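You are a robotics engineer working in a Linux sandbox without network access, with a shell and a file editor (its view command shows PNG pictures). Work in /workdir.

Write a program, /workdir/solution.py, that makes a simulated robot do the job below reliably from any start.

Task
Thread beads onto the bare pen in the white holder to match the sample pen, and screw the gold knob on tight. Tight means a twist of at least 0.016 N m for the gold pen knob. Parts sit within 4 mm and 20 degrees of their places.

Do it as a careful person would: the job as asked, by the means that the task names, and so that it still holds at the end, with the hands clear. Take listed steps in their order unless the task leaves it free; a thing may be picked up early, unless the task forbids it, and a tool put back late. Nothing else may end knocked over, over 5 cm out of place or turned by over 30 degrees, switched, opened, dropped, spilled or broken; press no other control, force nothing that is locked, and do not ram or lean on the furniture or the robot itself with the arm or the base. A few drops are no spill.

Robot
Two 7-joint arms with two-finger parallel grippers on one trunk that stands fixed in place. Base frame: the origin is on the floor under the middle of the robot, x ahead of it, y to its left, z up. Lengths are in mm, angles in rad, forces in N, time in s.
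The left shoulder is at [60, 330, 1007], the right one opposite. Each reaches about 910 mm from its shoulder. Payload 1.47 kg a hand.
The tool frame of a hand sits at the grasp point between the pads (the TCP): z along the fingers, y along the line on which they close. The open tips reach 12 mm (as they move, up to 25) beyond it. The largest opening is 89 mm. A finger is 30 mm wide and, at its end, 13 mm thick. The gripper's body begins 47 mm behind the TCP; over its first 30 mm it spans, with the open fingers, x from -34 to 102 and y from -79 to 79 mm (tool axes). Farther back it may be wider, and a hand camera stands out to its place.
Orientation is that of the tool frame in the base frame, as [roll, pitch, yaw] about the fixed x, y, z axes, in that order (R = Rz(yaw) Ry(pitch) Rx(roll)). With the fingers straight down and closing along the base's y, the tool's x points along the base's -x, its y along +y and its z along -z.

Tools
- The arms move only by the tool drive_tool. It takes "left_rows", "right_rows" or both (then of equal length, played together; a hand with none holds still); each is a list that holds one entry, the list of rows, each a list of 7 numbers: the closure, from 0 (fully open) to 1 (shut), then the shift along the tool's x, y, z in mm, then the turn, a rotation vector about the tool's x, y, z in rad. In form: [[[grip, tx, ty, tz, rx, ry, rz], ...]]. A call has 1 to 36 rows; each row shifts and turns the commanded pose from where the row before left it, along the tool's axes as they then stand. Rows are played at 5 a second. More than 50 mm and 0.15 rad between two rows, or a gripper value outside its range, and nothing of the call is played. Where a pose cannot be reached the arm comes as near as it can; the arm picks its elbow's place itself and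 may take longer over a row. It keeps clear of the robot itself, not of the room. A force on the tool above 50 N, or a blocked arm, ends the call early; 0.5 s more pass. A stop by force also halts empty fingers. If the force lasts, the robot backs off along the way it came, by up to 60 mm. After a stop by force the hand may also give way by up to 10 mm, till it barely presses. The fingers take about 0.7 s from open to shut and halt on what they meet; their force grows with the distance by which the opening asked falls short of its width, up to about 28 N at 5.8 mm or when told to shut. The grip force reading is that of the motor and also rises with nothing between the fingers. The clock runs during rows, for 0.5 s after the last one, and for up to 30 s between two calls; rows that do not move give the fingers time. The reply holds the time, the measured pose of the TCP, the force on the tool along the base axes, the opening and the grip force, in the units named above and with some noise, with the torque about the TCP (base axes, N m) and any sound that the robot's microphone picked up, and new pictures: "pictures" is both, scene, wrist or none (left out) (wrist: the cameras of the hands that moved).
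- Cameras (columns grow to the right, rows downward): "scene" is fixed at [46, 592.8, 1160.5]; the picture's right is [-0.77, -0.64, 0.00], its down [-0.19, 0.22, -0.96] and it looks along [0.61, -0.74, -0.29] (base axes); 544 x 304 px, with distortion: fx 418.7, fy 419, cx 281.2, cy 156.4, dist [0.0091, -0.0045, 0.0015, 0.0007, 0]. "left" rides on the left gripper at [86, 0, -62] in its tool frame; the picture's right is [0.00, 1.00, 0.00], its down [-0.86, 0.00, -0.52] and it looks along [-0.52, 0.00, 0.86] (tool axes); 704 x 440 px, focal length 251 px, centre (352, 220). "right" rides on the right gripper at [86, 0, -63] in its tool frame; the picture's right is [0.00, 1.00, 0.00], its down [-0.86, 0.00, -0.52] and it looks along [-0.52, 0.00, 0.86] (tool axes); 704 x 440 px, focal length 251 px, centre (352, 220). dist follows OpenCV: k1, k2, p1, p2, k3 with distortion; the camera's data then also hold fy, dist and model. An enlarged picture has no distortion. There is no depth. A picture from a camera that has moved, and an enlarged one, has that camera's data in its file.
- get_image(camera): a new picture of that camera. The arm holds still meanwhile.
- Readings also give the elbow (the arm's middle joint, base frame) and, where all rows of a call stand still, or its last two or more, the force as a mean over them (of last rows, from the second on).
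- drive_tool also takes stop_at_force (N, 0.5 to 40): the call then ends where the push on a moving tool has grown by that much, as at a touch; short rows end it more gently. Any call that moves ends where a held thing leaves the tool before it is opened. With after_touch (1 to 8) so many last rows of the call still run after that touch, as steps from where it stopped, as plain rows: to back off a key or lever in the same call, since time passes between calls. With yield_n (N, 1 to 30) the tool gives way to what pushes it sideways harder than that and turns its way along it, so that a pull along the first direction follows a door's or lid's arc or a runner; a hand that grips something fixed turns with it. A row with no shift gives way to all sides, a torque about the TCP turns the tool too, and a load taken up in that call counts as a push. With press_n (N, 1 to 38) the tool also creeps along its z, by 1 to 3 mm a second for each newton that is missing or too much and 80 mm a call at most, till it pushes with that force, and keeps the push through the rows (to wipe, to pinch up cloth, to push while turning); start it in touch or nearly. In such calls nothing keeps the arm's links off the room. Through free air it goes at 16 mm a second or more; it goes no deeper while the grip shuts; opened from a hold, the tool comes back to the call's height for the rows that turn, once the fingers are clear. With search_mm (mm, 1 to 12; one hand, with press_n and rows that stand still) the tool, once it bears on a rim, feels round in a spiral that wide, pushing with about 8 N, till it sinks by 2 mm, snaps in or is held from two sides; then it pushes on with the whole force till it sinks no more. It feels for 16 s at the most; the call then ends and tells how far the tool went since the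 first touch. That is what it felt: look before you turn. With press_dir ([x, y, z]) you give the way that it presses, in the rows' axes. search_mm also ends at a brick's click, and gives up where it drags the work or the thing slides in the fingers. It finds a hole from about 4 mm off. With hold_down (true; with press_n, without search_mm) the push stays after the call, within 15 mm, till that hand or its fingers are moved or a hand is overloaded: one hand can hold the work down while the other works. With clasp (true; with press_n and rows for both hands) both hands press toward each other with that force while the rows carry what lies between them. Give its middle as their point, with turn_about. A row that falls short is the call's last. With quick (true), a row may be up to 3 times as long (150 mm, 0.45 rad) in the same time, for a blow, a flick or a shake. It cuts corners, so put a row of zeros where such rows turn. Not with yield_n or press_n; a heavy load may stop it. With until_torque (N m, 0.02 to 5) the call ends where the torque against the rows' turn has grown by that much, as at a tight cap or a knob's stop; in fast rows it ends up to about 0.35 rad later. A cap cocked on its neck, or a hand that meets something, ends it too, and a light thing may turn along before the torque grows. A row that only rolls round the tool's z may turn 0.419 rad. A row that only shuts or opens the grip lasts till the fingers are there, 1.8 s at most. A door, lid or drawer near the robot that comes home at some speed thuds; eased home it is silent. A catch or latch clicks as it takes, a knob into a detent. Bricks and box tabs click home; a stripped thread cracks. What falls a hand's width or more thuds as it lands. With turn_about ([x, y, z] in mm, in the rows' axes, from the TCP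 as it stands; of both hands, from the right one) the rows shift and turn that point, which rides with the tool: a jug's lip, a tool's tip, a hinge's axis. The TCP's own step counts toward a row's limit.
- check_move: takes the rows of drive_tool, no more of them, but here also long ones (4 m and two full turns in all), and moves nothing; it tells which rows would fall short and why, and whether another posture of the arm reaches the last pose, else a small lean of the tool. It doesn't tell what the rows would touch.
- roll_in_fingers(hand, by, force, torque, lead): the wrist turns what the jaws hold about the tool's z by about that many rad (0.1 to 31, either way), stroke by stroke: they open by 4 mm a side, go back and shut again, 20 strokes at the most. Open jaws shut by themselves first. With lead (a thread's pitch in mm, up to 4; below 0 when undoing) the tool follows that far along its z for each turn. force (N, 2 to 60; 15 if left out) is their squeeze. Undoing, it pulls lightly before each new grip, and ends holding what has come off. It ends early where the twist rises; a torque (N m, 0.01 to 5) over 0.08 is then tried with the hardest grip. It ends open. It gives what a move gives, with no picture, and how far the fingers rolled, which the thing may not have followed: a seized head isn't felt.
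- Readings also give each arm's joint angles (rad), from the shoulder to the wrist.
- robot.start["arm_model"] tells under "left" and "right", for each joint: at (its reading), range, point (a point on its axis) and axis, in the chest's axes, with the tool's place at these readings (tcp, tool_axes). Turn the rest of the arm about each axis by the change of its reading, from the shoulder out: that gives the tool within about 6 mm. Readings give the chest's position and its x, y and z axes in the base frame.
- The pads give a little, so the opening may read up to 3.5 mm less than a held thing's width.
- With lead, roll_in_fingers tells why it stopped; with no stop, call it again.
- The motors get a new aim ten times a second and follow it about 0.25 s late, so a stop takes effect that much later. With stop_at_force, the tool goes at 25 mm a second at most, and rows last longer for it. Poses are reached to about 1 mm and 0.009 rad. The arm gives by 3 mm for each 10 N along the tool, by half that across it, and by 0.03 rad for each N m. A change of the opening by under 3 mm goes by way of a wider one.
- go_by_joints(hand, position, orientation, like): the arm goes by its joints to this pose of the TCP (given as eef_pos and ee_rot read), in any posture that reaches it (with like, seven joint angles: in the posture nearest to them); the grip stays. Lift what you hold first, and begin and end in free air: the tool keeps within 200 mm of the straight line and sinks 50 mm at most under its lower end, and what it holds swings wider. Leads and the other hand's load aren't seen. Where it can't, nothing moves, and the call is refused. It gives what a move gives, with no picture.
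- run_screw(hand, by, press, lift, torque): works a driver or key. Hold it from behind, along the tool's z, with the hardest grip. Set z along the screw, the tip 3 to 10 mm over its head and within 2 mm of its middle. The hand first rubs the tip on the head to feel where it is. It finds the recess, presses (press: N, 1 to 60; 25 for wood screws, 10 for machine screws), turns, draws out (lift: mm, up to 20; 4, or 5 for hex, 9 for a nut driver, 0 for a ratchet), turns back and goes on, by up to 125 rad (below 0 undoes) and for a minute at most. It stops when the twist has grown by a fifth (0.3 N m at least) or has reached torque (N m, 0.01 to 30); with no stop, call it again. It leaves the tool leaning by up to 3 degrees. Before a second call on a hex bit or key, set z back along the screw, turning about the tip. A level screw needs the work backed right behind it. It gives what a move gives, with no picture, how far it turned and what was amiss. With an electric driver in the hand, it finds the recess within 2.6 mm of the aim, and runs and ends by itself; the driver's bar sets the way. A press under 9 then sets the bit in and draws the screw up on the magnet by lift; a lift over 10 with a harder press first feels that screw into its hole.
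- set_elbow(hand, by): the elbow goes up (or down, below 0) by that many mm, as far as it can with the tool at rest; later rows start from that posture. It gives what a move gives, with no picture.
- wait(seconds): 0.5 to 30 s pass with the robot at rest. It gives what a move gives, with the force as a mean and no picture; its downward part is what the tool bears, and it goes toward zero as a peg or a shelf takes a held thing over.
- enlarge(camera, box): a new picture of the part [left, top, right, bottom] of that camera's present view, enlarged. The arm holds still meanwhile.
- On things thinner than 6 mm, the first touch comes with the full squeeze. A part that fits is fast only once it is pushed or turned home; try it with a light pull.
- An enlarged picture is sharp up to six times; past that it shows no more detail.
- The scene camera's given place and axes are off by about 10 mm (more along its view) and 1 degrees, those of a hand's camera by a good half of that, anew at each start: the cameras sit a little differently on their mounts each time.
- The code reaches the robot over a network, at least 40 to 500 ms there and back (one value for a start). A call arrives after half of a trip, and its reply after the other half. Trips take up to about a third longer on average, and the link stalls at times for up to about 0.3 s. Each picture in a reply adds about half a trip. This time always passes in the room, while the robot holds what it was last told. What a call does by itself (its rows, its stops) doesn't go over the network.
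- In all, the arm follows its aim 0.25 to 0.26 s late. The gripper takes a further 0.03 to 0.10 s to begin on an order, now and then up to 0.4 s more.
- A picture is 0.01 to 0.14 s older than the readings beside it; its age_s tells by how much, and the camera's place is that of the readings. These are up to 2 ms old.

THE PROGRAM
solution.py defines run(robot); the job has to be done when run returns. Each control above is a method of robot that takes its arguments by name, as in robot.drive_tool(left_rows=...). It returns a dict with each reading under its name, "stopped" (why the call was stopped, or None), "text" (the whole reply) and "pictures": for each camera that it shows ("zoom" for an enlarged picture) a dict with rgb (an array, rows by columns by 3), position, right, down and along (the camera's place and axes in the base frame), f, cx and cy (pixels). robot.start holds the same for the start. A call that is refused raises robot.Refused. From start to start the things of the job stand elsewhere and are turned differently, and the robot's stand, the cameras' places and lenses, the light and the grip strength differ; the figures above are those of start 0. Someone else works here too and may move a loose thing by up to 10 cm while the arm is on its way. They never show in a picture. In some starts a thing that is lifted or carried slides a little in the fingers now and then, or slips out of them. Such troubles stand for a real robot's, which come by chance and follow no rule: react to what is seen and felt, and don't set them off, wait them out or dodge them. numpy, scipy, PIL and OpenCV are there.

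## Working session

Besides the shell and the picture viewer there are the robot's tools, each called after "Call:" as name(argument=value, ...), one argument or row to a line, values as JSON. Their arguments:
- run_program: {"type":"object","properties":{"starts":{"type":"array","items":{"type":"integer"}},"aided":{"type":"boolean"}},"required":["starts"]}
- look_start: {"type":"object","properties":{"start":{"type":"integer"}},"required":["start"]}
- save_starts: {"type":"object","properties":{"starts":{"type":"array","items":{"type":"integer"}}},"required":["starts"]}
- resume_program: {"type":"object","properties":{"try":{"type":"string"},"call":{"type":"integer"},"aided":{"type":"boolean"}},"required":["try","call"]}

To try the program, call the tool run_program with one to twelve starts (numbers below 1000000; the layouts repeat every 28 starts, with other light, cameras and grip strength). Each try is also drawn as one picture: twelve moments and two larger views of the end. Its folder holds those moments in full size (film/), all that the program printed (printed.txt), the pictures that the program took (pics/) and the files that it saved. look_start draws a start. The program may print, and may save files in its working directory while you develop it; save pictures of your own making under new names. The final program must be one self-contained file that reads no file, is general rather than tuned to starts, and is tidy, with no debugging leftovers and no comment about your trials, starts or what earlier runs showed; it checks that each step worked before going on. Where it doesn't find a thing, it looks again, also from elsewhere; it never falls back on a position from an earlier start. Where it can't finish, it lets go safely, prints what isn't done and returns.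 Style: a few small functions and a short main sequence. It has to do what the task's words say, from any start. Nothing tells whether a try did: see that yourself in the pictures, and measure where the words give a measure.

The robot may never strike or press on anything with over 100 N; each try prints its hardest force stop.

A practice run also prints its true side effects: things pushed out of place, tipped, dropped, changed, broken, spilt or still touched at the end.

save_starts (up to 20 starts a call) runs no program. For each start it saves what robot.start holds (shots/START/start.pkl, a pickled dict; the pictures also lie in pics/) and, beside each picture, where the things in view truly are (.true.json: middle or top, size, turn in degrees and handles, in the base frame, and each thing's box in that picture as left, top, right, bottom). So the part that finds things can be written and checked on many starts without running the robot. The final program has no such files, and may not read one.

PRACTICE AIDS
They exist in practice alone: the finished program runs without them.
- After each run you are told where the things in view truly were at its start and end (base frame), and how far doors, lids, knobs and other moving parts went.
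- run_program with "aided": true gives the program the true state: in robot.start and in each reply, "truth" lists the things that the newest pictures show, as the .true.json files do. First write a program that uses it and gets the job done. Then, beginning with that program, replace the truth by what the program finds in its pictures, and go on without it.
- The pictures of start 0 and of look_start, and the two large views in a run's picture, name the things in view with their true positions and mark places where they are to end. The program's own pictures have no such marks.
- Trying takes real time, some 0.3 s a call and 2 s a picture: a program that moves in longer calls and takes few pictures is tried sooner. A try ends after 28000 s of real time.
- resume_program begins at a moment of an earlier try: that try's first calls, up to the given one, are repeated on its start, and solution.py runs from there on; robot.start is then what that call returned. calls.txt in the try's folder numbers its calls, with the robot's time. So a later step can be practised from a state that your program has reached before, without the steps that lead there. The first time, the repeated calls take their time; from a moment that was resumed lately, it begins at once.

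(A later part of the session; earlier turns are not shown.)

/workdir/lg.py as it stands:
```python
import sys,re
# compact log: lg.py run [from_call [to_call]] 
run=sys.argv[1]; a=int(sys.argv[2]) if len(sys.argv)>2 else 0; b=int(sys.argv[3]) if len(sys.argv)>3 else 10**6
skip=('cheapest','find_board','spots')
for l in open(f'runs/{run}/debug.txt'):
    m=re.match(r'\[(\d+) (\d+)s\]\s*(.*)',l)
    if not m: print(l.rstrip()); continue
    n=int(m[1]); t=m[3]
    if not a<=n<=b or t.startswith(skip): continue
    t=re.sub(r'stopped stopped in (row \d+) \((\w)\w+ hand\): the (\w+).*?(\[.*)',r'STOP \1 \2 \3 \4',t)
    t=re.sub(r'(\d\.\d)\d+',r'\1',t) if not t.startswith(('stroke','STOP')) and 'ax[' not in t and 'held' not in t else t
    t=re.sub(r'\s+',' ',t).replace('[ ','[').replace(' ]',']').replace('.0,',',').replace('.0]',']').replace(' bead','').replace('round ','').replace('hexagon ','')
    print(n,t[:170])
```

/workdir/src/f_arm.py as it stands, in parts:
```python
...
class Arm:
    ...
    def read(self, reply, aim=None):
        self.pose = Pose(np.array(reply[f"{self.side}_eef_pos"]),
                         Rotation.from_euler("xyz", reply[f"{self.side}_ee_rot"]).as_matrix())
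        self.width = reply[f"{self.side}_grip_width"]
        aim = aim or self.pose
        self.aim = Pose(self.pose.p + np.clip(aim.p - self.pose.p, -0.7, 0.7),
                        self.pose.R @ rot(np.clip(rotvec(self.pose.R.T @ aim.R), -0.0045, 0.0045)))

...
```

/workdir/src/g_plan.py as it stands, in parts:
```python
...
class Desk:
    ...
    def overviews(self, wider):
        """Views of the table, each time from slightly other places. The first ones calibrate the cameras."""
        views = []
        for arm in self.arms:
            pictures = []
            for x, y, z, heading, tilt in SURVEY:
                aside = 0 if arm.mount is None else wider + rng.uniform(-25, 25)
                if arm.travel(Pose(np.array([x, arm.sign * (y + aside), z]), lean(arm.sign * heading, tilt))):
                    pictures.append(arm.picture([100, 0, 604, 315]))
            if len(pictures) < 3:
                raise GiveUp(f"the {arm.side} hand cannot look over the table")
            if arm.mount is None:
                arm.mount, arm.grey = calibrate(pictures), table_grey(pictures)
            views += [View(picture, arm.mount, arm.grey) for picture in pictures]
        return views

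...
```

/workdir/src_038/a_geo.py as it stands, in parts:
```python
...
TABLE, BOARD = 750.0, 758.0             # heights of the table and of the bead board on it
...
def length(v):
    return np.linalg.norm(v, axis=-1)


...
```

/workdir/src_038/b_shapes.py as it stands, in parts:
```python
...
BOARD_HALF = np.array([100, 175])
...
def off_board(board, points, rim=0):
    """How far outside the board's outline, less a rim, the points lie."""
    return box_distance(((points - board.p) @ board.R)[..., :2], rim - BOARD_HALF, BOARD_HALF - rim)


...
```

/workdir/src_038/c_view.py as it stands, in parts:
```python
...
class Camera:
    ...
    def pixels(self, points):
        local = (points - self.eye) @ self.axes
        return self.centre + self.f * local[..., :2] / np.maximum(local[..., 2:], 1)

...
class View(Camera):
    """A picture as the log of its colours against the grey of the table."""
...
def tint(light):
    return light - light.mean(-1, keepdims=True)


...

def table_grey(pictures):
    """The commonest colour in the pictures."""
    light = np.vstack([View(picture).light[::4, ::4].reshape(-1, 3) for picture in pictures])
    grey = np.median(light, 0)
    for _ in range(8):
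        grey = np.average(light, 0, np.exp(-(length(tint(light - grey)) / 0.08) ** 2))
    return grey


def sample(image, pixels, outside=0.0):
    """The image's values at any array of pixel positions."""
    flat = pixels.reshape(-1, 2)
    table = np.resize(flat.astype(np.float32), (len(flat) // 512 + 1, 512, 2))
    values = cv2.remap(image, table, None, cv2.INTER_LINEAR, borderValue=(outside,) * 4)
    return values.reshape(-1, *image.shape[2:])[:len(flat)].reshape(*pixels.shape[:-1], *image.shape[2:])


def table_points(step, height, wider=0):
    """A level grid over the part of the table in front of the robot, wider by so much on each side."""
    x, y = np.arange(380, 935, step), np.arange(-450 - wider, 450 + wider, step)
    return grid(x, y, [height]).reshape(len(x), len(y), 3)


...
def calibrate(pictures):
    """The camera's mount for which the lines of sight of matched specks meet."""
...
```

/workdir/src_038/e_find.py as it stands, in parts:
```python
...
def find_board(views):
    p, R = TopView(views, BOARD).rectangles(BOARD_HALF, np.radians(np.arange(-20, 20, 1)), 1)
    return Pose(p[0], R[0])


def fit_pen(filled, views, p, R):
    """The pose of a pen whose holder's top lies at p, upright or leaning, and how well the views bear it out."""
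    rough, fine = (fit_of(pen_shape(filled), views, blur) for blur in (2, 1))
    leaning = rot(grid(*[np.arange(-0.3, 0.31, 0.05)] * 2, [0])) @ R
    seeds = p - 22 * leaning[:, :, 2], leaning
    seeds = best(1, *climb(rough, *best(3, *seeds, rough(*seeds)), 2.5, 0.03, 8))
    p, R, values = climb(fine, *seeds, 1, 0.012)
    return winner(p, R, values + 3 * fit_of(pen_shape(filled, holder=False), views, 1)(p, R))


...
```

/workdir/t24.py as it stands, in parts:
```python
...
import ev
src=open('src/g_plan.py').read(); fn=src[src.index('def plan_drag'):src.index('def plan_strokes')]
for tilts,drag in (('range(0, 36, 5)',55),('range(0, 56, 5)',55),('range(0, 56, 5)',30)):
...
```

```bash
cd /workdir && python - <<'EOF'
import re
def sub(f,old,new):
    s=open(f).read(); assert s.count(old)==1,(f,old); open(f,'w').write(s.replace(old,new))
s=open('src/c_view.py').read()
a=s.index('def table_grey'); b=s.index('def sample(')
open('src/c_view.py','w').write(s[:a]+s[b:])
sub('src/e_find.py','''def fit_pen(''','''def table_grey(views):
    """The commonest colour of the table beside and behind the board."""
    board, points = find_board(views), table_points(4, TABLE)
    points = points[(abs(off_board(board, points) - 100) < 85) & (points[..., 0] > board.p[0] - BOARD_HALF[0])]
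    light = np.vstack([sample(view.light, view.pixels(points), np.nan) for view in views])
    light = light[np.isfinite(light[:, 0])]
    grey = np.median(light, 0)
    for _ in range(8):
        grey = np.average(light, 0, np.exp(-(length(tint(light - grey)) / 0.08) ** 2))
    return grey


def fit_pen(''')
sub('src/g_plan.py','''                arm.mount, arm.grey = calibrate(pictures), table_grey(pictures)
''','''                arm.mount = calibrate(pictures)
                arm.grey = table_grey([View(picture, arm.mount) for picture in pictures])
''')
s=open('src/b_shapes.py').read()
def f(m):
    v=[float(x) for x in m.groups()]; return '('+', '.join(f'{x-0.1:.2f}'.rstrip('0').rstrip('.') for x in v)+')'
s2,n=re.subn(r'\((-?[01]\.\d+), (-?[01]\.\d+), (-?[01]\.\d+)\)',f,s); print(n)
open('src/b_shapes.py','w').write(s2)
EOF
diff src_038/b_shapes.py src/b_shapes.py | grep '^>'; sh mk.sh
for r in 157 159 161 162 178; do echo == $r; python lg.py 041_start$r | grep "SURVEY\|STOP\|OFF\|REFUSED\|None\|text\|inf\|posture" | grep -v torque | cut -c1-110 | head -14; done
```

```text
10
>     Kind("blue hexagon bead", bead([(7.9, 5), (7.5, 5.5)], polygon(6, 1.13)), (-0.97, -0.47, -0.06), 16, 6),
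>     Kind("white round bead", barrel(7.4, 4.5, 6), (0.05, 0.01, -0.06), 14),
>          (-0.47, -0.84, -0.19), 19.5, 6, 30),
>     Kind("green cube bead", CUBE, (-0.93, -0.27, -0.6), 13, 4),
>     Kind("red barrel bead", barrel(7.3, 6.5, 6.5), (-0.13, -1.29, -1.28), 14),
>          (0.15, -0.06, -1.29), 20.5, 10),
>     Kind("pink round bead", BALL, (0.03, -0.58, -0.35), 16),
>     Kind("black round bead", BALL, (-1.37, -1.41, -1.42), 16),
>     Kind("orange cube bead", CUBE, (-0.02, -0.65, -1.43), 13, 4),
>                                 (8, 3.9, 0), (4.5, 8.5, 0), (0.1, 8.5, 0)]), (0.01, -0.19, -0.72), 16)
== 157
0 SURVEY {'pens': True}
81 STOP row 9 r force [0.5 0.4 0.3] [0.01 0.01 0.]
206 STOP row 7 r force [-0.6 -1. -0.1] [0. 0.01 -0.03]
218 STOP row 9 r force [-0.1 -0.3 0.5] [0. -0.01 0.02]
221 STOP row 8 r held [-1. 0.2 1.2] [0.04 -0.05 -0.03]
221 text ['heard: thud']
232 locate -> None 
232 SURVEY {'wider': 0}
355 STOP row 11 l force [0.3 0.3 0.8] [0.07 -0.03 0.]
357 STOP row 6 l force [0.6 0.1 -1.1] [0.03 -0.01 0.02]
371 posture right [-0.4 1.0 1.1 1.2 -0.3 0.8 -0.9] z 951.1
== 159
0 SURVEY {'pens': True}
300 STOP row 12 l force [-0.4 0.3 1.4] [-0.01 0.01 0.03]
302 STOP row 6 l force [0.9 0.7 -2.2] [0.02 -0.02 0.01]
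314 posture left [1.2 1.3 -1.3 1.2 0.6 0.6 0.7] z 948.2
497 posture left [1.2 1.1 -1.0 1.4 0.9 0.2 0] z 947.5
502 posture left [1.2 1.3 -1.3 1.3 0.7 0.5 0.6] z 948.2
== 161
0 SURVEY {'pens': True}
111 posture left [0.6 0.4 -0.6 2.1 1.5 0.8 -2.1] z 834.0
114 posture left [0.5 0.5 -0.6 2.1 1.6 0.8 -2.3] z 779.3
157 STOP row 3 l force [-0.7 -0.6 0.8] [0.02 -0.03 0.04]
314 STOP row 11 l force [0.4 -0.9 -0.1] [0.06 -0.01 0.01]
316 STOP row 6 l force [-0.6 0. -1.9] [0.04 -0.06 0.03]
328 posture left [1.1 1.4 -1.4 1.0 0.7 0.5 0.7] z 948.0
519 posture left [1.1 1.2 -1.1 1.2 0.9 0.2 0.1] z 948.5
524 posture left [1.1 1.4 -1.4 1. 0.7 0.6 0.7] z 948.6
526 posture left [1.1 1.3 -1.1 1.2 0.8 0.3 0.3] z 948.5
531 posture left [1.1 1.4 -1.4 1. 0.7 0.6 0.7] z 949.7
== 162
0 SURVEY {'pens': True}
78 OFF right [-0.7 4.2 2.9] 0.0
273 STOP row 9 r force [0.5 -0.5 -0.2] [-0.01 0. -0.01]
281 OFF right [-2.6 3.9 -2.4] 0.0
287 OFF right [-2.1 5.5 2.8] 0.0
299 STOP row 13 r force [-0.7 0.3 0.] [0.08 0.01 0.]
314 posture right [-0.4 1.2 1.2 1.2 -0.5 0.7 -0.8] z 949.3
497 posture right [-0.3 1.0 1.0 1.3 -0.4 0.4 -0.5] z 948.8
502 posture right [-0.3 1.2 1.2 1.1 -0.4 0.7 -0.8] z 948.8
516 STOP row 12 r force [0.3 0.1 -2.6] [0.01 -0.05 -0.02]
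517 posture right [-0.3 1.1 1.1 1.3 -0.4 0.5 -0.6] z 949.2
== 178
0 SURVEY {'pens': True}
214 posture right [0.3 0.3 0.5 2.1 -1.5 0.7 2.1] z 833.3
217 posture right [0.3 0.5 0.4 2.1 -1.7 0.7 2.3] z 779.0
294 STOP row 13 l force [1.1 -0.4 0.7] [0.06 -0.12 0.]
296 STOP row 6 l force [0.3 -0.8 -0.8] [0.07 -0.04 -0.04]
308 posture left [1.2 1.1 -1.1 1.3 0.4 0.6 0.7] z 942.6
488 posture left [1.2 1.1 -1.1 1.4 0.5 0.4 0.6] z 941.9
495 posture left [1.2 1.1 -1.2 1.2 0.4 0.6 0.7] z 986.7
```

```bash
cd /workdir && python lg.py 041_start157 186 300 | grep -v "locate\|rod_tip [0-9]" | cut -c1-150; echo; python lg.py 041_start162 72 82 | cut -c1-150;  python lg.py 041_start162 264 312 | grep -v "locate\|rod_tip [0-9]" | cut -c1-150; python lg.py 041_start161 144 172 | grep -v "locate\|rod_tip [0-9]" | cut -c1-150
```

```text
187 depth 27.5 28.0
194 beads_on -> blu whi pur gre red 
199 at_rest -> [597.4 -66. 754.5] ax[-0. 0. 1.] 
199 plan yellow star 1 cost 22.81 tilt 20.00 hold 2.60 held [-12.4 -0. 21.79] roll 2.44
204 at_rest -> [597.57 -66.78 754.5] ax[-0. 0. 1.] 
204 plan yellow star 1 cost 22.84 tilt 20.00 hold 2.60 held [-12.4 0. 21.79] roll 2.44
206 STOP row 7 r force [-0.6 -1. -0.1] [0. 0.01 -0.03]
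211 at_rest -> [597.35 -65.99 754.5] ax[0. 0. -1.] 
211 plan yellow star 1 cost 28.53 tilt 0.00 hold 2.60 held [12.4 0. 21.07] roll -0.17
216 at_rest -> [597.03 -65.9 754.5] ax[-0. -0. 1.] 
216 plan yellow star 1 cost 28.55 tilt 0.00 hold 2.60 held [12.4 -0. 21.07] roll -0.17
218 STOP row 9 r force [-0.1 -0.3 0.5] [0. -0.01 0.02]
220 width right 15.5 -> 20.8 13.2 [0.5 0.1 -0.5] at [585.1 -69. 775.8]
221 STOP row 8 r held [-1. 0.2 1.2] [0.04 -0.05 -0.03]
221 text ['heard: thud']
232 SURVEY {'wider': 0}
271 at_rest -> [664.82 -26.67 762.5] ax[-0. -0. 1.] 
271 plan yellow star 1 cost 12.62 tilt 25.00 hold 2.60 held [-12.4 0. 21.92] roll -0.03
276 at_rest -> [664.69 -26.2 762.5] ax[-0. -0. 1.] 
276 plan yellow star 1 cost 12.63 tilt 25.00 hold 2.60 held [-12.4 0. 21.92] roll -0.03
279 width right 15.5 -> 20.3 12.5 [-0.5 -0.4 0.4] at [665.9 -24.4 789.6]
286 rod_tip -> [750.2 -88.8 927.] 
288 follow yellow star 48.4 3.9 3.8
288 follow -> [750.9 -92.09 937.66] ax[-0. -0. 1.] 
288 held [-13.17 0. 23.75] [0.42 -0. -0.91] seen [-13.35 0.86 24.15] [0.42 -0. -0.91]
290 depth 23.2 24.0
297 beads_on -> blu whi pur gre red yel 

74 locate white 8.7 0.9 4.2
74 locate -> [618.85 -81.34 764.71] ax[0. 0.01 1.] 
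74 at_rest -> [619.14 -81.18 764.] ax[0. 0. 1.] 
74 plan white 1 cost 10.52 tilt 35.00 hold 3.40 held [-11. 0. 21.6] roll -0.58
78 OFF right [-0.7 4.2 2.9] 0.0
266 at_rest -> [661.79 -243.4 758.5] ax[0. 0. 1.] 
266 plan gold knob 1 cost 6.49 tilt 30.00 hold 4.79 held [-8. -0. 20.21] roll 0.23
271 at_rest -> [662.59 -244.02 758.5] ax[0. 0. 1.] 
271 plan gold knob 1 cost 6.52 tilt 30.00 hold 4.79 held [-8. 0. 20.21] roll 0.22
273 STOP row 9 r force [0.5 -0.5 -0.2] [-0.01 0. -0.01]
275 width right 11 -> 15.6 11.1 [0.9 -0.5 0.] at [658.5 -245.3 780.]
281 OFF right [-2.6 3.9 -2.4] 0.0
287 OFF right [-2.1 5.5 2.8] 0.0
294 rod_tip -> [772.1 -36.9 929.9] 
296 follow gold knob 24.7 0.7 1.0
296 follow -> [772.77 -37.85 947.7] ax[0.01 -0. 1.] 
296 held [-7.05 0. 20.76] [0.5 0. -0.87] seen [-7.18 0.53 21.13] [0.5 -0. -0.86]
299 STOP row 13 r force [-0.7 0.3 0.] [0.08 0.01 0.]
299 knob depth 1.9
302 caught True -0.3
305 strokes 26.83 right 1.57 50.00
146 width left 8 -> 13.1 14.8 [-1.2 0.2 1.3] at [713.4 278.2 777.7]
153 rod_tip -> [815.5 16.1 922.3] 
155 follow green cube 25.4 6.2 8.9
155 follow -> [813.36 12.75 936.93] ax[0.02 -0. 1.] 
155 held [-10.8 -0. 21.54] [0.82 0. -0.57] seen [-12.31 1.94 20.26] [0.82 0. -0.57]
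157 STOP row 3 l force [-0.7 -0.6 0.8] [0.02 -0.03 0.04]
157 depth -6.7 28.0
165 rod_tip -> [814.4 19.5 929.2] 
167 follow green cube 27.8 4.1 3.6
167 follow -> [812.47 17.16 943.73] ax[0.02 -0. 1.] 
167 held [-10.8 -0. 21.54] [0.82 0. -0.57] seen [-11.91 1.45 20.48] [0.82 0. -0.57]
169 depth 28.5 28.0
```

Call:
run_program(
  starts=[188,177,153,156,158,163,164,166,168,171,173,175],
)

```text
start 188: the program ran to its end; ended at 886 s after 472 calls; force stops 0; side effects: none; picture: runs/042_start188/film.png
truly, at the start (base frame, mm): bare pen stand middle [726.0, -91.0, 844.0], turned -87.0 degrees; blue hexagon bead middle [720.0, -194.0, 763.0], turned -129.0 degrees; white round bead middle [616.0, -76.0, 756.0], turned -134.0 degrees; purple flower bead middle [719.0, 180.0, 754.0], turned 104.0 degrees; green cube bead middle [673.0, 154.0, 756.0], turned -11.0 degrees; red barrel bead middle [791.0, -62.0, 764.0], turned -95.0 degrees; yellow star bead middle [634.0, -173.0, 762.0], turned 24.0 degrees; pink round bead middle [760.0, 179.0, 757.0], turned 167.0 degrees; gold pen knob middle [660.0, -110.0, 766.0], turned -84.0 degrees
truly, at the end (base frame, mm): bare pen stand middle [730.0, -87.0, 844.0], turned -94.0 degrees; blue hexagon bead middle [731.0, -87.0, 847.0], turned -134.0 degrees; white round bead middle [730.0, -88.0, 859.0], turned -174.0 degrees; purple flower bead middle [731.0, -87.0, 869.0], turned 52.0 degrees; green cube bead middle [731.0, -87.0, 880.0], turned -39.0 degrees; red barrel bead middle [731.0, -87.0, 893.0], turned -39.0 degrees; yellow star bead middle [731.0, -88.0, 904.0], turned 5.0 degrees; pink round bead middle [731.0, -87.0, 915.0], turned 115.0 degrees; gold pen knob middle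 [730.0, -87.0, 932.0], turned -52.0 degrees
truly, parts that move: top left drawer slides from 0 (shut) to 360 (open) mm: 0 at the start, 0 to 0 on the way, 0 at the end

start 177: the program ran to its end; ended at 695 s after 410 calls; force stops 0; side effects: none; picture: runs/042_start177/film.png
truly, at the start (base frame, mm): bare pen stand middle [649.0, -44.0, 844.0], turned 176.0 degrees; blue hexagon bead middle [785.0, -36.0, 763.0], turned -159.0 degrees; white round bead middle [629.0, 45.0, 764.0], turned 142.0 degrees; purple flower bead middle [705.0, 302.0, 754.0], turned 84.0 degrees; green cube bead middle [762.0, 270.0, 756.0], turned 54.0 degrees; red barrel bead middle [628.0, 188.0, 764.0], turned 22.0 degrees; yellow star bead middle [733.0, -179.0, 754.0], turned 22.0 degrees; pink round bead middle [648.0, 290.0, 757.0], turned -118.0 degrees; gold pen knob middle [783.0, 58.0, 766.0], turned 94.0 degrees; black round bead middle [651.0, 138.0, 765.0], turned -67.0 degrees; orange cube bead middle [712.0, 88.0, 764.0], turned 25.0 degrees; finished sample pen middle [762.0, -95.0, 849.0], turned -90.0 degrees; cream bead board middle [710.0, 35.0, 754.0], turned -90.0 degrees
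truly, at the end (base frame, mm): bare pen stand middle [648.0, -46.0, 844.0], turned 176.0 degrees; blue hexagon bead middle [648.0, -46.0, 847.0], turned -155.0 degrees; white round bead middle [648.0, -46.0, 859.0], turned 118.0 degrees; purple flower bead middle [648.0, -45.0, 869.0], turned 55.0 degrees; green cube bead middle [648.0, -45.0, 880.0], turned 60.0 degrees; red barrel bead middle [648.0, -45.0, 893.0], turned 0.0 degrees; yellow star bead middle [649.0, -46.0, 904.0], turned 27.0 degrees; pink round bead middle [648.0, -45.0, 915.0], turned -136.0 degrees; gold pen knob middle [648.0, -46.0, 932.0], turned 90.0 degrees
truly, parts that move: top left drawer slides from 0 (shut) to 360 (open) mm: 0 at the start, 0 to 0 on the way, 0 at the end; middle left drawer slides from 0 (shut) to 360 (open) mm: 0 at the start, 0 to 0 on the way, 0 at the end

start 153: the program ran to its end; ended at 725 s after 461 calls; force stops 0; side effects: none; picture: runs/042_start153/film.png
truly, at the start (base frame, mm): bare pen stand middle [576.0, -164.0, 844.0], turned -93.0 degrees; blue hexagon bead middle [500.0, 41.0, 763.0], turned -92.0 degrees; white round bead middle [617.0, -73.0, 764.0], turned 91.0 degrees; purple flower bead middle [595.0, 30.0, 762.0], turned 45.0 degrees; green cube bead middle [568.0, 82.0, 756.0], turned 172.0 degrees; red barrel bead middle [649.0, -106.0, 764.0], turned -127.0 degrees; yellow star bead middle [450.0, -249.0, 760.0], turned 89.0 degrees; pink round bead middle [483.0, 113.0, 757.0], turned 48.0 degrees; gold pen knob middle [648.0, -141.0, 766.0], turned 179.0 degrees; black round bead middle [507.0, -21.0, 765.0], turned -70.0 degrees; finished sample pen middle [607.0, -259.0, 849.0], turned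 -93.0 degrees; orange cube bead middle [566.0, -74.0, 764.0], turned 22.0 degrees; cream bead board middle [561.0, -127.0, 754.0], turned -93.0 degrees; swatch card middle [750.0, 123.0, 751.0], turned -86.0 degrees
truly, at the end (base frame, mm): bare pen stand middle [579.0, -165.0, 844.0], turned -96.0 degrees; blue hexagon bead middle [579.0, -165.0, 847.0], turned -137.0 degrees; white round bead middle [579.0, -165.0, 859.0], turned 56.0 degrees; purple flower bead middle [579.0, -165.0, 869.0], turned 48.0 degrees; green cube bead middle [579.0, -165.0, 880.0], turned 104.0 degrees; red barrel bead middle [579.0, -165.0, 893.0], turned -166.0 degrees; yellow star bead middle [579.0, -164.0, 904.0], turned -169.0 degrees; pink round bead middle [579.0, -165.0, 915.0], turned 20.0 degrees; gold pen knob middle [579.0, -165.0, 932.0], turned 140.0 degrees; finished sample pen middle [608.0, -259.0, 849.0], turned -93.0 degrees
truly, parts that move: top left drawer slides from 0 (shut) to 360 (open) mm: 0 at the start, 0 to 0 on the way, 0 at the end

start 156: the program ran to its end; ended at 950 s after 506 calls; force stops 0; side effects: none; picture: runs/042_start156/film.png
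truly, at the start (base frame, mm): bare pen stand middle [681.0, 61.0, 844.0], turned 23.0 degrees; blue hexagon bead middle [565.0, 145.0, 763.0], turned -36.0 degrees; white round bead middle [520.0, 11.0, 764.0], turned 71.0 degrees; purple flower bead middle [676.0, 333.0, 754.0], turned 110.0 degrees; green cube bead middle [517.0, 294.0, 756.0], turned 64.0 degrees; red barrel bead middle [644.0, 174.0, 764.0], turned 156.0 degrees; yellow star bead middle [510.0, -27.0, 762.0], turned -174.0 degrees; pink round bead middle [560.0, 306.0, 757.0], turned -82.0 degrees; gold pen knob middle [543.0, 46.0, 766.0], turned -65.0 degrees; finished sample pen middle [662.0, -45.0, 849.0], turned -90.0 degrees; black round bead middle [551.0, 188.0, 765.0], turned -67.0 degrees; cream bead board middle [610.0, 85.0, 754.0], turned -90.0 degrees; orange cube bead middle [612.0, 138.0, 764.0], turned 25.0 degrees
truly, at the end (base frame, mm): bare pen stand middle [699.0, 57.0, 844.0], turned 26.0 degrees; blue hexagon bead middle [700.0, 56.0, 847.0], turned -79.0 degrees; white round bead middle [700.0, 57.0, 859.0], turned 32.0 degrees; purple flower bead middle [700.0, 57.0, 869.0], turned 50.0 degrees; green cube bead middle [700.0, 57.0, 880.0], turned 49.0 degrees; red barrel bead middle [700.0, 57.0, 893.0], turned 128.0 degrees; yellow star bead middle [700.0, 58.0, 904.0], turned 146.0 degrees; pink round bead middle [700.0, 57.0, 915.0], turned -113.0 degrees; gold pen knob middle [699.0, 57.0, 932.0], turned -55.0 degrees
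truly, parts that move: top left drawer slides from 0 (shut) to 360 (open) mm: 0 at the start, 0 to 0 on the way, 0 at the end; middle left drawer slides from 0 (shut) to 360 (open) mm: 0 at the start, 0 to 0 on the way, 0 at the end

start 158: the program ran to its end; ended at 740 s after 512 calls; force stops 0; side effects: none; picture: runs/042_start158/film.png
truly, at the start (base frame, mm): bare pen stand middle [675.0, -104.0, 844.0], turned 111.0 degrees; blue hexagon bead middle [701.0, 79.0, 763.0], turned 53.0 degrees; white round bead middle [754.0, -20.0, 756.0], turned 85.0 degrees; purple flower bead middle [587.0, 137.0, 754.0], turned -30.0 degrees; green cube bead middle [507.0, 158.0, 756.0], turned -72.0 degrees; red barrel bead middle [620.0, 30.0, 764.0], turned 155.0 degrees; yellow star bead middle [541.0, -136.0, 762.0], turned 144.0 degrees; pink round bead middle [650.0, 217.0, 757.0], turned 167.0 degrees; gold pen knob middle [558.0, -229.0, 766.0], turned -12.0 degrees; black round bead middle [555.0, 33.0, 765.0], turned -66.0 degrees; orange cube bead middle [616.0, -16.0, 764.0], turned 26.0 degrees; finished sample pen middle [670.0, -197.0, 849.0], turned -89.0 degrees; cream bead board middle [615.0, -68.0, 754.0], turned -89.0 degrees
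truly, at the end (base frame, mm): bare pen stand middle [675.0, -105.0, 844.0], turned 104.0 degrees; blue hexagon bead middle [674.0, -104.0, 847.0], turned 53.0 degrees; white round bead middle [675.0, -104.0, 859.0], turned -167.0 degrees; purple flower bead middle [675.0, -104.0, 869.0], turned 24.0 degrees; green cube bead middle [675.0, -104.0, 880.0], turned -58.0 degrees; red barrel bead middle [675.0, -104.0, 893.0], turned 154.0 degrees; yellow star bead middle [675.0, -103.0, 904.0], turned -148.0 degrees; pink round bead middle [675.0, -104.0, 915.0], turned 136.0 degrees; gold pen knob middle [675.0, -105.0, 932.0], turned 8.0 degrees
truly, parts that move: top left drawer slides from 0 (shut) to 360 (open) mm: 0 at the start, 0 to 0 on the way, 0 at the end; middle left drawer slides from 0 (shut) to 360 (open) mm: 0 at the start, 0 to 0 on the way, 0 at the end

start 163: the program ran to its end; ended at 662 s after 401 calls; force stops 0; side effects: none; picture: runs/042_start163/film.png
truly, at the start (base frame, mm): bare pen stand middle [622.0, -3.0, 844.0], turned -12.0 degrees; blue hexagon bead middle [537.0, 21.0, 763.0], turned 159.0 degrees; white round bead middle [436.0, -8.0, 756.0], turned -92.0 degrees; purple flower bead middle [517.0, 205.0, 762.0], turned -84.0 degrees; green cube bead middle [458.0, 249.0, 756.0], turned 160.0 degrees; red barrel bead middle [490.0, -16.0, 764.0], turned -118.0 degrees; yellow star bead middle [500.0, -173.0, 754.0], turned -56.0 degrees; pink round bead middle [581.0, 275.0, 757.0], turned -20.0 degrees; gold pen knob middle [673.0, 65.0, 766.0], turned -155.0 degrees; finished sample pen middle [618.0, -93.0, 849.0], turned -93.0 degrees; black round bead middle [519.0, 145.0, 765.0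], turned -70.0 degrees; cream bead board middle [573.0, 39.0, 754.0], turned -93.0 degrees; orange cube bead middle [577.0, 92.0, 764.0], turned 22.0 degrees
truly, at the end (base frame, mm): bare pen stand middle [620.0, -4.0, 844.0], turned -13.0 degrees; blue hexagon bead middle [619.0, -4.0, 847.0], turned -177.0 degrees; white round bead middle [620.0, -3.0, 859.0], turned -99.0 degrees; purple flower bead middle [619.0, -4.0, 869.0], turned -121.0 degrees; green cube bead middle [620.0, -4.0, 880.0], turned 146.0 degrees; red barrel bead middle [620.0, -4.0, 893.0], turned -124.0 degrees; yellow star bead middle [619.0, -4.0, 904.0], turned -54.0 degrees; pink round bead middle [619.0, -4.0, 915.0], turned -46.0 degrees; gold pen knob middle [620.0, -4.0, 932.0], turned 179.0 degrees
truly, parts that move: top left drawer slides from 0 (shut) to 360 (open) mm: 0 at the start, 0 to 0 on the way, 0 at the end; middle left drawer slides from 0 (shut) to 360 (open) mm: 0 at the start, 0 to 0 on the way, 0 at the end

start 164: the program ran to its end; ended at 975 s after 534 calls; force stops 0; side effects: none; picture: runs/042_start164/film.png
truly, at the start (base frame, mm): bare pen stand middle [701.0, -89.0, 844.0], turned 168.0 degrees; blue hexagon bead middle [534.0, -131.0, 763.0], turned 75.0 degrees; white round bead middle [493.0, -123.0, 756.0], turned -176.0 degrees; purple flower bead middle [610.0, 237.0, 754.0], turned -115.0 degrees; green cube bead middle [607.0, 168.0, 756.0], turned 176.0 degrees; red barrel bead middle [685.0, 65.0, 764.0], turned -2.0 degrees; yellow star bead middle [655.0, -276.0, 754.0], turned 173.0 degrees; pink round bead middle [483.0, 101.0, 757.0], turned 102.0 degrees; gold pen knob middle [557.0, -279.0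, 758.0], turned 30.0 degrees; black round bead middle [551.0, 38.0, 765.0], turned -67.0 degrees; orange cube bead middle [612.0, -12.0, 764.0], turned 25.0 degrees; finished sample pen middle [662.0, -195.0, 849.0], turned -90.0 degrees; cream bead board middle [610.0, -65.0, 754.0], turned -90.0 degrees; swatch card middle [800.0, 173.0, 751.0], turned -86.0 degrees
truly, at the end (base frame, mm): bare pen stand middle [699.0, -86.0, 844.0], turned 162.0 degrees; blue hexagon bead middle [699.0, -86.0, 847.0], turned 34.0 degrees; white round bead middle [699.0, -87.0, 859.0], turned -159.0 degrees; purple flower bead middle [699.0, -86.0, 869.0], turned -69.0 degrees; green cube bead middle [699.0, -86.0, 880.0], turned 141.0 degrees; red barrel bead middle [699.0, -86.0, 893.0], turned 13.0 degrees; yellow star bead middle [699.0, -85.0, 904.0], turned 152.0 degrees; pink round bead middle [699.0, -86.0, 915.0], turned 83.0 degrees; gold pen knob middle [699.0, -86.0, 932.0], turned 145.0 degrees
truly, parts that move: top left drawer slides from 0 (shut) to 360 (open) mm: 0 at the start, 0 to 0 on the way, 0 at the end; middle left drawer slides from 0 (shut) to 360 (open) mm: 0 at the start, 0 to 0 on the way, 0 at the end

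start 166: the program ran to its end; ended at 660 s after 450 calls; force stops 0; side effects: none; picture: runs/042_start166/film.png
truly, at the start (base frame, mm): bare pen stand middle [513.0, -164.0, 844.0], turned 95.0 degrees; blue hexagon bead middle [669.0, -123.0, 763.0], turned -9.0 degrees; white round bead middle [697.0, -20.0, 764.0], turned 166.0 degrees; purple flower bead middle [520.0, 166.0, 754.0], turned 6.0 degrees; green cube bead middle [624.0, 146.0, 756.0], turned 56.0 degrees; red barrel bead middle [593.0, 6.0, 764.0], turned -169.0 degrees; yellow star bead middle [611.0, -69.0, 762.0], turned -89.0 degrees; pink round bead middle [572.0, 185.0, 757.0], turned 100.0 degrees; gold pen knob middle [599.0, -154.0, 766.0], turned -94.0 degrees; black round bead middle [553.0, 28.0, 765.0], turned -70.0 degrees; finished sample pen middle [651.0, -210.0, 849.0], turned -93.0 degrees; orange cube bead middle [611.0, -25.0, 764.0], turned 22.0 degrees; cream bead board middle [606.0, -77.0, 754.0], turned -93.0 degrees
truly, at the end (base frame, mm): bare pen stand middle [514.0, -162.0, 844.0], turned 94.0 degrees; blue hexagon bead middle [514.0, -161.0, 847.0], turned 54.0 degrees; white round bead middle [515.0, -162.0, 859.0], turned 160.0 degrees; purple flower bead middle [514.0, -162.0, 869.0], turned -17.0 degrees; green cube bead middle [514.0, -162.0, 880.0], turned 44.0 degrees; red barrel bead middle [514.0, -162.0, 893.0], turned 114.0 degrees; yellow star bead middle [513.0, -162.0, 904.0], turned -125.0 degrees; pink round bead middle [514.0, -162.0, 915.0], turned 78.0 degrees; gold pen knob middle [514.0, -162.0, 932.0], turned -66.0 degrees
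truly, parts that move: top left drawer slides from 0 (shut) to 360 (open) mm: 0 at the start, 0 to 0 on the way, 0 at the end; middle left drawer slides from 0 (shut) to 360 (open) mm: 0 at the start, 0 to 0 on the way, 0 at the end

start 168: the program ran to its end; ended at 646 s after 422 calls; force stops 0; side effects: none; picture: runs/042_start168/film.png
truly, at the start (base frame, mm): bare pen stand middle [665.0, -40.0, 844.0], turned -88.0 degrees; blue hexagon bead middle [613.0, 132.0, 763.0], turned -123.0 degrees; white round bead middle [587.0, 37.0, 764.0], turned -81.0 degrees; purple flower bead middle [683.0, 251.0, 754.0], turned 32.0 degrees; green cube bead middle [694.0, 208.0, 756.0], turned -122.0 degrees; red barrel bead middle [746.0, -13.0, 764.0], turned -62.0 degrees; yellow star bead middle [571.0, -199.0, 761.0], turned 104.0 degrees; pink round bead middle [623.0, 209.0, 757.0], turned 136.0 degrees; gold pen knob middle [552.0, -136.0, 758.0], turned -92.0 degrees; finished sample pen middle [720.0, -148.0, 849.0], turned -88.0 degrees; cream bead board middle [664.0, -20.0, 754.0], turned -88.0 degrees; black round bead middle [602.0, 81.0, 765.0], turned -65.0 degrees; orange cube bead middle [664.0, 33.0, 764.0], turned 27.0 degrees
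truly, at the end (base frame, mm): bare pen stand middle [664.0, -36.0, 844.0], turned -91.0 degrees; blue hexagon bead middle [663.0, -37.0, 847.0], turned -102.0 degrees; white round bead middle [663.0, -36.0, 859.0], turned -68.0 degrees; purple flower bead middle [663.0, -36.0, 869.0], turned -5.0 degrees; green cube bead middle [663.0, -36.0, 880.0], turned -121.0 degrees; red barrel bead middle [663.0, -36.0, 893.0], turned -40.0 degrees; yellow star bead middle [663.0, -36.0, 904.0], turned -105.0 degrees; pink round bead middle [664.0, -36.0, 915.0], turned 116.0 degrees; gold pen knob middle [664.0, -36.0, 932.0], turned 85.0 degrees
truly, parts that move: top left drawer slides from 0 (shut) to 360 (open) mm: 0 at the start, 0 to 0 on the way, 0 at the end; middle left drawer slides from 0 (shut) to 360 (open) mm: 0 at the start, 0 to 0 on the way, 0 at the end

start 171: the program ran to its end; ended at 889 s after 502 calls; force stops 0; side effects: none; picture: runs/042_start171/film.png
truly, at the start (base frame, mm): bare pen stand middle [524.0, -125.0, 844.0], turned 103.0 degrees; blue hexagon bead middle [637.0, -83.0, 763.0], turned 154.0 degrees; white round bead middle [671.0, -23.0, 764.0], turned 31.0 degrees; purple flower bead middle [554.0, 148.0, 754.0], turned 47.0 degrees; green cube bead middle [499.0, 187.0, 756.0], turned -124.0 degrees; red barrel bead middle [511.0, -45.0, 764.0], turned -141.0 degrees; yellow star bead middle [478.0, -52.0, 762.0], turned -106.0 degrees; pink round bead middle [503.0, 229.0, 757.0], turned 169.0 degrees; gold pen knob middle [529.0, -243.0, 766.0], turned 161.0 degrees; black round bead middle [511.0, 21.0, 765.0], turned -64.0 degrees; orange cube bead middle [574.0, -26.0, 764.0],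 turned 28.0 degrees; finished sample pen middle [634.0, -206.0, 849.0], turned -87.0 degrees; cream bead board middle [575.0, -79.0, 754.0], turned -87.0 degrees; swatch card middle [750.0, 173.0, 751.0], turned -86.0 degrees
truly, at the end (base frame, mm): bare pen stand middle [525.0, -123.0, 844.0], turned 102.0 degrees; blue hexagon bead middle [525.0, -123.0, 847.0], turned 147.0 degrees; white round bead middle [525.0, -123.0, 859.0], turned 32.0 degrees; purple flower bead middle [525.0, -123.0, 869.0], turned 56.0 degrees; green cube bead middle [525.0, -123.0, 880.0], turned 135.0 degrees; red barrel bead middle [525.0, -123.0, 893.0], turned -151.0 degrees; yellow star bead middle [524.0, -123.0, 904.0], turned -89.0 degrees; pink round bead middle [525.0, -123.0, 915.0], turned 139.0 degrees; gold pen knob middle [525.0, -123.0, 932.0], turned -170.0 degrees
truly, parts that move: top left drawer slides from 0 (shut) to 360 (open) mm: 0 at the start, 0 to 0 on the way, 0 at the end; middle left drawer slides from 0 (shut) to 360 (open) mm: 0 at the start, 0 to 0 on the way, 0 at the end

start 173: the program ran to its end; ended at 920 s after 527 calls; force stops 0; side effects: none; picture: runs/042_start173/film.png
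truly, at the start (base frame, mm): bare pen stand middle [777.0, 43.0, 844.0], turned 179.0 degrees; blue hexagon bead middle [723.0, 137.0, 763.0], turned 37.0 degrees; white round bead middle [694.0, -10.0, 764.0], turned -118.0 degrees; purple flower bead middle [681.0, 248.0, 754.0], turned -139.0 degrees; green cube bead middle [580.0, 279.0, 756.0], turned -33.0 degrees; red barrel bead middle [588.0, 49.0, 764.0], turned -106.0 degrees; yellow star bead middle [636.0, 36.0, 762.0], turned 28.0 degrees; pink round bead middle [596.0, 185.0, 765.0], turned -167.0 degrees; gold pen knob middle [570.0, -33.0, 766.0], turned -54.0 degrees; black round bead middle [601.0, 138.0, 765.0], turned -67.0 degrees; orange cube bead middle [662.0, 88.0, 764.0], turned 25.0 degrees; cream bead board middle [660.0, 35.0, 754.0], turned -90.0 degrees
truly, at the end (base frame, mm): bare pen stand middle [779.0, 45.0, 844.0], turned 176.0 degrees; blue hexagon bead middle [780.0, 45.0, 847.0], turned 10.0 degrees; white round bead middle [779.0, 45.0, 859.0], turned -134.0 degrees; purple flower bead middle [779.0, 45.0, 869.0], turned 180.0 degrees; green cube bead middle [779.0, 45.0, 880.0], turned -102.0 degrees; red barrel bead middle [779.0, 45.0, 893.0], turned -114.0 degrees; yellow star bead middle [779.0, 44.0, 904.0], turned 19.0 degrees; pink round bead middle [779.0, 45.0, 915.0], turned 133.0 degrees; gold pen knob middle [779.0, 45.0, 932.0], turned -40.0 degrees
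truly, parts that move: top left drawer slides from 0 (shut) to 360 (open) mm: 0 at the start, 0 to 0 on the way, 0 at the end

start 175: the program ran to its end; ended at 860 s after 454 calls; force stops 0; side effects: none; picture: runs/042_start175/film.png
truly, at the start (base frame, mm): bare pen stand middle [647.0, -53.0, 844.0], turned 77.0 degrees; blue hexagon bead middle [546.0, -26.0, 763.0], turned 77.0 degrees; white round bead middle [729.0, -1.0, 756.0], turned 157.0 degrees; purple flower bead middle [684.0, 122.0, 762.0], turned -161.0 degrees; green cube bead middle [606.0, 154.0, 764.0], turned 74.0 degrees; red barrel bead middle [531.0, -163.0, 764.0], turned 6.0 degrees; yellow star bead middle [713.0, 47.0, 761.0], turned -74.0 degrees; pink round bead middle [540.0, 201.0, 757.0], turned -24.0 degrees; gold pen knob middle [566.0, -158.0, 766.0], turned -15.0 degrees; black round bead middle [551.0, 88.0, 765.0], turned -67.0 degrees; finished sample pen middle [662.0, -145.0, 849.0], turned -90.0 degrees; orange cube bead middle [612.0, 38.0, 764.0], turned 25.0 degrees; cream bead board middle [610.0, -15.0, 754.0], turned -90.0 degrees
truly, at the end (base frame, mm): bare pen stand middle [645.0, -55.0, 844.0], turned 74.0 degrees; blue hexagon bead middle [645.0, -55.0, 847.0], turned 56.0 degrees; white round bead middle [645.0, -55.0, 859.0], turned 107.0 degrees; purple flower bead middle [645.0, -55.0, 869.0], turned 179.0 degrees; green cube bead middle [645.0, -55.0, 880.0], turned 57.0 degrees; red barrel bead middle [645.0, -55.0, 893.0], turned -33.0 degrees; yellow star bead middle [645.0, -54.0, 904.0], turned -168.0 degrees; pink round bead middle [645.0, -55.0, 915.0], turned -47.0 degrees; gold pen knob middle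 [645.0, -55.0, 932.0], turned -27.0 degrees
truly, parts that move: top left drawer slides from 0 (shut) to 360 (open) mm: 0 at the start, 0 to 0 on the way, 0 at the end
```

```bash
cd /workdir; cat > t49.py <<'EOF'
import glob,re,sys
for r in sorted(glob.glob(f'runs/{sys.argv[1]}_*')):
    T=open(r+'/debug.txt').read().split('\n')
    st=[re.findall(r'turned (\S+) along (\S+) to_go (\S+) askew (\S+) free (\S+)',l)[0] for l in T if ' stroke ' in l]
    ev=lambda w:sum(w in l for l in T)
    miss=sum(1 for l in T if ' depth ' in l and 'knob' not in l and float(l.split()[3])<7)
    print(r[5:].replace('start',''),'surv',ev('SURVEY'),'thud',ev('thud'),'left',ev('the held'),'miss',miss,'OFF',ev('OFF'),'REF',ev('REFUSED'),'grips',ev('at_rest')//2,'caught',ev('caught'),'|',' '.join(f"{a}/{b}@{c}{'S' if e=='False' else ''}" for a,b,c,d,e in st[-3:]),'askew',st[-1][3] if st else '')
EOF
python t49.py 042; python t49.py 041
```

```text
042_153 surv 1 thud 0 left 0 miss 6 OFF 0 REF 0 grips 8 caught 1 | 0.70/0.00@-0.68 0.61/0.02@-1.27S 0.03/-0.02@-1.31S askew 0.04
042_156 surv 2 thud 1 left 0 miss 0 OFF 0 REF 0 grips 9 caught 1 | 0.70/0.15@-0.56 0.15/0.05@-0.66S 0.02/0.01@-0.67S askew 0.56
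042_158 surv 2 thud 1 left 1 miss 2 OFF 2 REF 0 grips 11 caught 1 | 0.70/0.01@-0.69 0.64/0.02@-1.31S 0.02/-0.01@-1.35S askew 0.13
042_163 surv 1 thud 0 left 0 miss 0 OFF 0 REF 0 grips 8 caught 1 | 0.70/-0.00@-1.34 0.11/0.05@-1.40S 0.01/-0.03@-1.44S askew 0.01
042_164 surv 2 thud 0 left 0 miss 0 OFF 0 REF 1 grips 9 caught 3 | 0.70/-0.01@-0.67 0.70/-0.01@-1.38S 0.02/-0.01@-1.40S askew 0.09
042_166 surv 2 thud 0 left 0 miss 0 OFF 0 REF 0 grips 9 caught 1 | 0.70/0.02@-1.33 0.07/-0.01@-1.41S 0.01/0.00@-1.41S askew 0.01
042_168 surv 1 thud 0 left 0 miss 1 OFF 2 REF 1 grips 8 caught 1 | 0.70/0.03@-1.28 0.05/-0.02@-1.36S 0.04/0.04@-1.36S askew 0.06
042_171 surv 2 thud 0 left 0 miss 4 OFF 0 REF 6 grips 8 caught 1 | 0.70/0.00@-0.70 0.69/0.01@-1.37S 0.01/-0.01@-1.39S askew 0.02
042_173 surv 2 thud 0 left 0 miss 0 OFF 0 REF 0 grips 8 caught 1 | 0.52/0.00@-1.20S 0.17/-0.00@-1.37S 0.03/0.00@-1.40S askew 0.05
042_175 surv 2 thud 0 left 0 miss 0 OFF 0 REF 0 grips 9 caught 1 | 0.70/-0.00@-0.72 0.58/0.03@-1.27S 0.02/0.01@-1.28S askew 0.07
042_177 surv 1 thud 0 left 0 miss 1 OFF 0 REF 0 grips 8 caught 1 | 0.70/-0.02@-0.70 0.57/0.01@-1.26S 0.02/-0.01@-1.29S askew 0.01
042_188 surv 1 thud 0 left 0 miss 0 OFF 0 REF 0 grips 9 caught 1 | 0.70/-0.00@-0.71 0.64/0.01@-1.34S 0.02/0.04@-1.34S askew 0.13
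041_152 surv 2 thud 0 left 0 miss 0 OFF 0 REF 0 grips 9 caught 1 | 0.70/0.00@-1.21 0.17/0.01@-1.37S 0.01/-0.00@-1.38S askew 0.14
041_154 surv 1 thud 0 left 0 miss 0 OFF 0 REF 0 grips 9 caught 1 | 0.70/-0.00@-1.39 0.11/0.00@-1.50S 0.10/0.01@-1.59S askew 0.17
041_155 surv 1 thud 0 left 1 miss 0 OFF 0 REF 0 grips 9 caught 1 | 0.70/0.01@-1.38 0.12/0.02@-1.48S 0.02/0.01@-1.50S askew 0.10
041_157 surv 2 thud 1 left 1 miss 0 OFF 0 REF 0 grips 10 caught 1 | 0.70/0.00@-0.70 0.23/-0.00@-0.94S 0.02/0.01@-0.94S askew 0.04
041_159 surv 1 thud 0 left 0 miss 0 OFF 0 REF 0 grips 9 caught 1 | 0.29/0.03@-1.50 0.02/0.04@-1.50S 0.03/0.00@-1.52S askew 0.40
041_160 surv 6 thud 0 left 0 miss 0 OFF 2 REF 0 grips 7 caught 0 |  askew 
041_161 surv 1 thud 0 left 0 miss 1 OFF 0 REF 0 grips 9 caught 1 | 0.30/0.00@-0.89 0.25/-0.00@-1.14S 0.07/0.01@-1.20S askew 0.04
041_162 surv 1 thud 0 left 0 miss 0 OFF 3 REF 0 grips 8 caught 1 | 0.36/-0.00@-1.06S 0.21/0.02@-1.25S 0.11/0.09@-1.26S askew 0.31
041_165 surv 1 thud 0 left 0 miss 0 OFF 0 REF 2 grips 8 caught 1 | 0.70/0.01@-0.70 0.66/-0.00@-1.36S 0.04/0.01@-1.39S askew 0.03
041_167 surv 1 thud 0 left 0 miss 0 OFF 0 REF 0 grips 8 caught 1 | 0.70/-0.00@-0.68 0.61/0.01@-1.28S 0.04/0.02@-1.30S askew 0.14
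041_172 surv 2 thud 0 left 0 miss 0 OFF 1 REF 0 grips 8 caught 1 | 0.72/-0.00@0.00 0.43/0.03@-0.40S 0.05/0.03@-0.41S askew 0.19
041_178 surv 1 thud 0 left 0 miss 0 OFF 0 REF 0 grips 8 caught 1 | 0.30/-0.00@-0.86 0.34/0.00@-1.21S 0.09/0.00@-1.30S askew -0.06
```

```bash
cd /workdir && for r in 153 171; do python lg.py 042_start$r | grep "plan\|depth\|held \[\|REFUSED\|rod_tip ->\|SURVEY\|follow [a-z]" | grep -B4 -A1 "depth -\?[0-6]\.\|REFUSED" | grep -v "^--" | sed -E 's/held \[.*seen/seen/' | cut -c1-120 | head -48; echo; done; python lg.py 042_start164 | grep -A3 "knob depth" | cut -c1-100 | head -14
```

```text
141 plan green cube 1 cost 5.28 tilt 0.00 hold 5.57 held [0. 0. 19.43] roll 0.72
151 rod_tip -> [576.0 -165.1 930] 
153 follow green cube 28.2 5.8 3.0
153 seen [-0.8 0.79 19.9] [-0. 0. -1.]
155 depth 2.8 28.0
163 rod_tip -> [575.9 -164.9 929.7] 
165 follow green cube 28.2 5.4 2.9
165 seen [-1.86 0.98 18.59] [-0. 0. -1.]
167 depth 2.3 28.0
175 rod_tip -> [576.1 -164.8 929.6] 
177 follow green cube 26.7 6.2 2.7
177 seen [-2.09 0.77 18.41] [-0. 0. -1.]
179 depth 2.4 28.0
187 rod_tip -> [575.9 -164.9 929.8] 
189 follow green cube 26.8 6.1 3.0
189 seen [-1.73 0.81 18.83] [-0. 0. -1.]
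191 depth 2.7 28.0
199 rod_tip -> [575.9 -165.0 930.] 
220 plan red barrel 1 cost 2.67 tilt 0.00 hold 5.60 held [-0. -0. 19.4] roll 0.61
230 rod_tip -> [576.1 -165. 930.1] 
232 follow red barrel 24.0 0.6 1.7
232 seen [-0.86 0.61 18.46] [0. 0. -1.]
234 depth 2.5 28.0
242 rod_tip -> [575.6 -165.1 929.4] 
244 follow red barrel 22.5 0.3 1.3
244 seen [-1.37 0.73 17.52] [0. 0. -1.]
246 depth 1.6 28.0
254 rod_tip -> [576.1 -164.9 929.9] 
342 plan gold knob 1 cost 1.59 tilt 0.00 hold 7.00 held [0. 0. 18.] roll 0.63
352 rod_tip -> [575.9 -165.1 929.8] 
354 follow gold knob 21.7 -0.2 0.3
354 seen [-0.68 1.27 20.18] [0. -0. -1.]
357 knob depth 2.2

48 plan blue 1 cost 4.54 tilt 0.00 hold 4.68 held [-0. -0. 20.32] roll -0.33
58 rod_tip -> [523.7 -124.4 929.4] 
60 follow blue 13.5 4.6 4.3
60 seen [-0.35 0.46 20.98] [-0. 0. -1.]
62 depth 1.0 26.0
70 rod_tip -> [523.6 -124.2 929.6] 
72 follow blue 14.7 5.6 3.6
72 seen [-0.48 0.13 21.71] [-0. 0. -1.]
74 depth 0.4 26.0
82 rod_tip -> [523.8 -124.3 929.7] 
146 rod_tip -> [523.7 -126.0 930] 
148 follow purple flower 16.1 0.1 0.3
148 seen [-9.92 1.89 21.23] [0.09 -0. -1.]
150 depth 23.5 24.0
153 REFUSED go_by_joints it found no way there; nothing moved {'hand': 'left', 'position': [258.1, -126.1, 1024.3], 'ori
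155 REFUSED go_by_joints it found no way there; nothing moved {'hand': 'left', 'position': [258.1, -126.1, 1024.3], 'ori
164 plan green cube 0 cost 4.22 tilt 5.00 hold 4.98 held [-8. -0. 20.02] roll -0.30
228 rod_tip -> [523.7 -126.5 930.4] 
230 follow green cube 19.2 5.2 3.8
230 seen [-7.1 1.52 22.09] [0.09 0. -1.]
232 depth 26.4 28.0
235 REFUSED go_by_joints it found no way there; nothing moved {'hand': 'left', 'position': [258.6, -126.6, 1024.3], 'ori
238 REFUSED go_by_joints it found no way there; nothing moved {'hand': 'left', 'position': [258.6, -126.6, 1024.3], 'ori
247 plan red barrel 1 cost 1.78 tilt 0.00 hold 5.60 held [-4. 0. 19.4] roll 0.04
254 plan red barrel 1 cost 1.88 tilt 0.00 hold 5.60 held [-4. -0. 19.4] roll 0.06
264 rod_tip -> [523.9 -124.3 929.4] 
266 follow red barrel 18.8 1.1 2.3
266 seen [-3.49 0.13 19.24] [0. -0. -1.]
268 depth 1.0 28.0
276 rod_tip -> [523.9 -124.3 929.6] 
330 plan pink 0 cost 2.91 tilt 5.00 hold 5.59 held [-8. 0. 19.41] roll -0.09
340 rod_tip -> [523.7 -126.6 930.5] 
342 follow pink 28.1 0.4 1.0
342 seen [-7.23 1.9 20.35] [0.09 -0. -1.]
344 depth 2.5 17.5
352 rod_tip -> [523.8 -126.4 930.4] 
354 follow pink 26.3 0.4 1.0
354 seen [-7.48 2.06 20.65] [0.09 -0. -1.]
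356 depth 18.6 17.5
359 REFUSED go_by_joints it found no way there; nothing moved {'hand': 'left', 'position': [258.7, -126.5, 1024.3], 'ori
362 REFUSED go_by_joints it found no way there; nothing moved {'hand': 'left', 'position': [258.7, -126.5, 1024.3], 'ori
371 plan gold knob 1 cost 0.40 tilt 5.00 hold 6.39 held [0. -0. 18.61] roll -0.30
378 plan gold knob 1 cost 0.46 tilt 5.00 hold 6.39 held [-0. -0. 18.61] roll -0.29
388 rod_tip -> [524.1 -124.5 929.5] 
390 follow gold knob 20.6 0.0 0.1
390 seen [1.42 -0.35 19.32] [0.09 0. -1.]
393 knob depth 2.1

350 knob depth -1.9
353 caught False -0.2
361 rod_tip 6.3
361 rod_tip -> [701.2 -89.0 929.8] 
--
366 knob depth -2.2
369 caught False 0.3
377 rod_tip 6.8
377 rod_tip -> [701.4 -89.0 929.4] 
--
382 knob depth 0.5
384 STOP row 4 r force [0.4 -0.1 -1.6] [0.05 0.05 0.]
384 caught True 1.3
387 strokes 18.91 right 2.27 25.00
```

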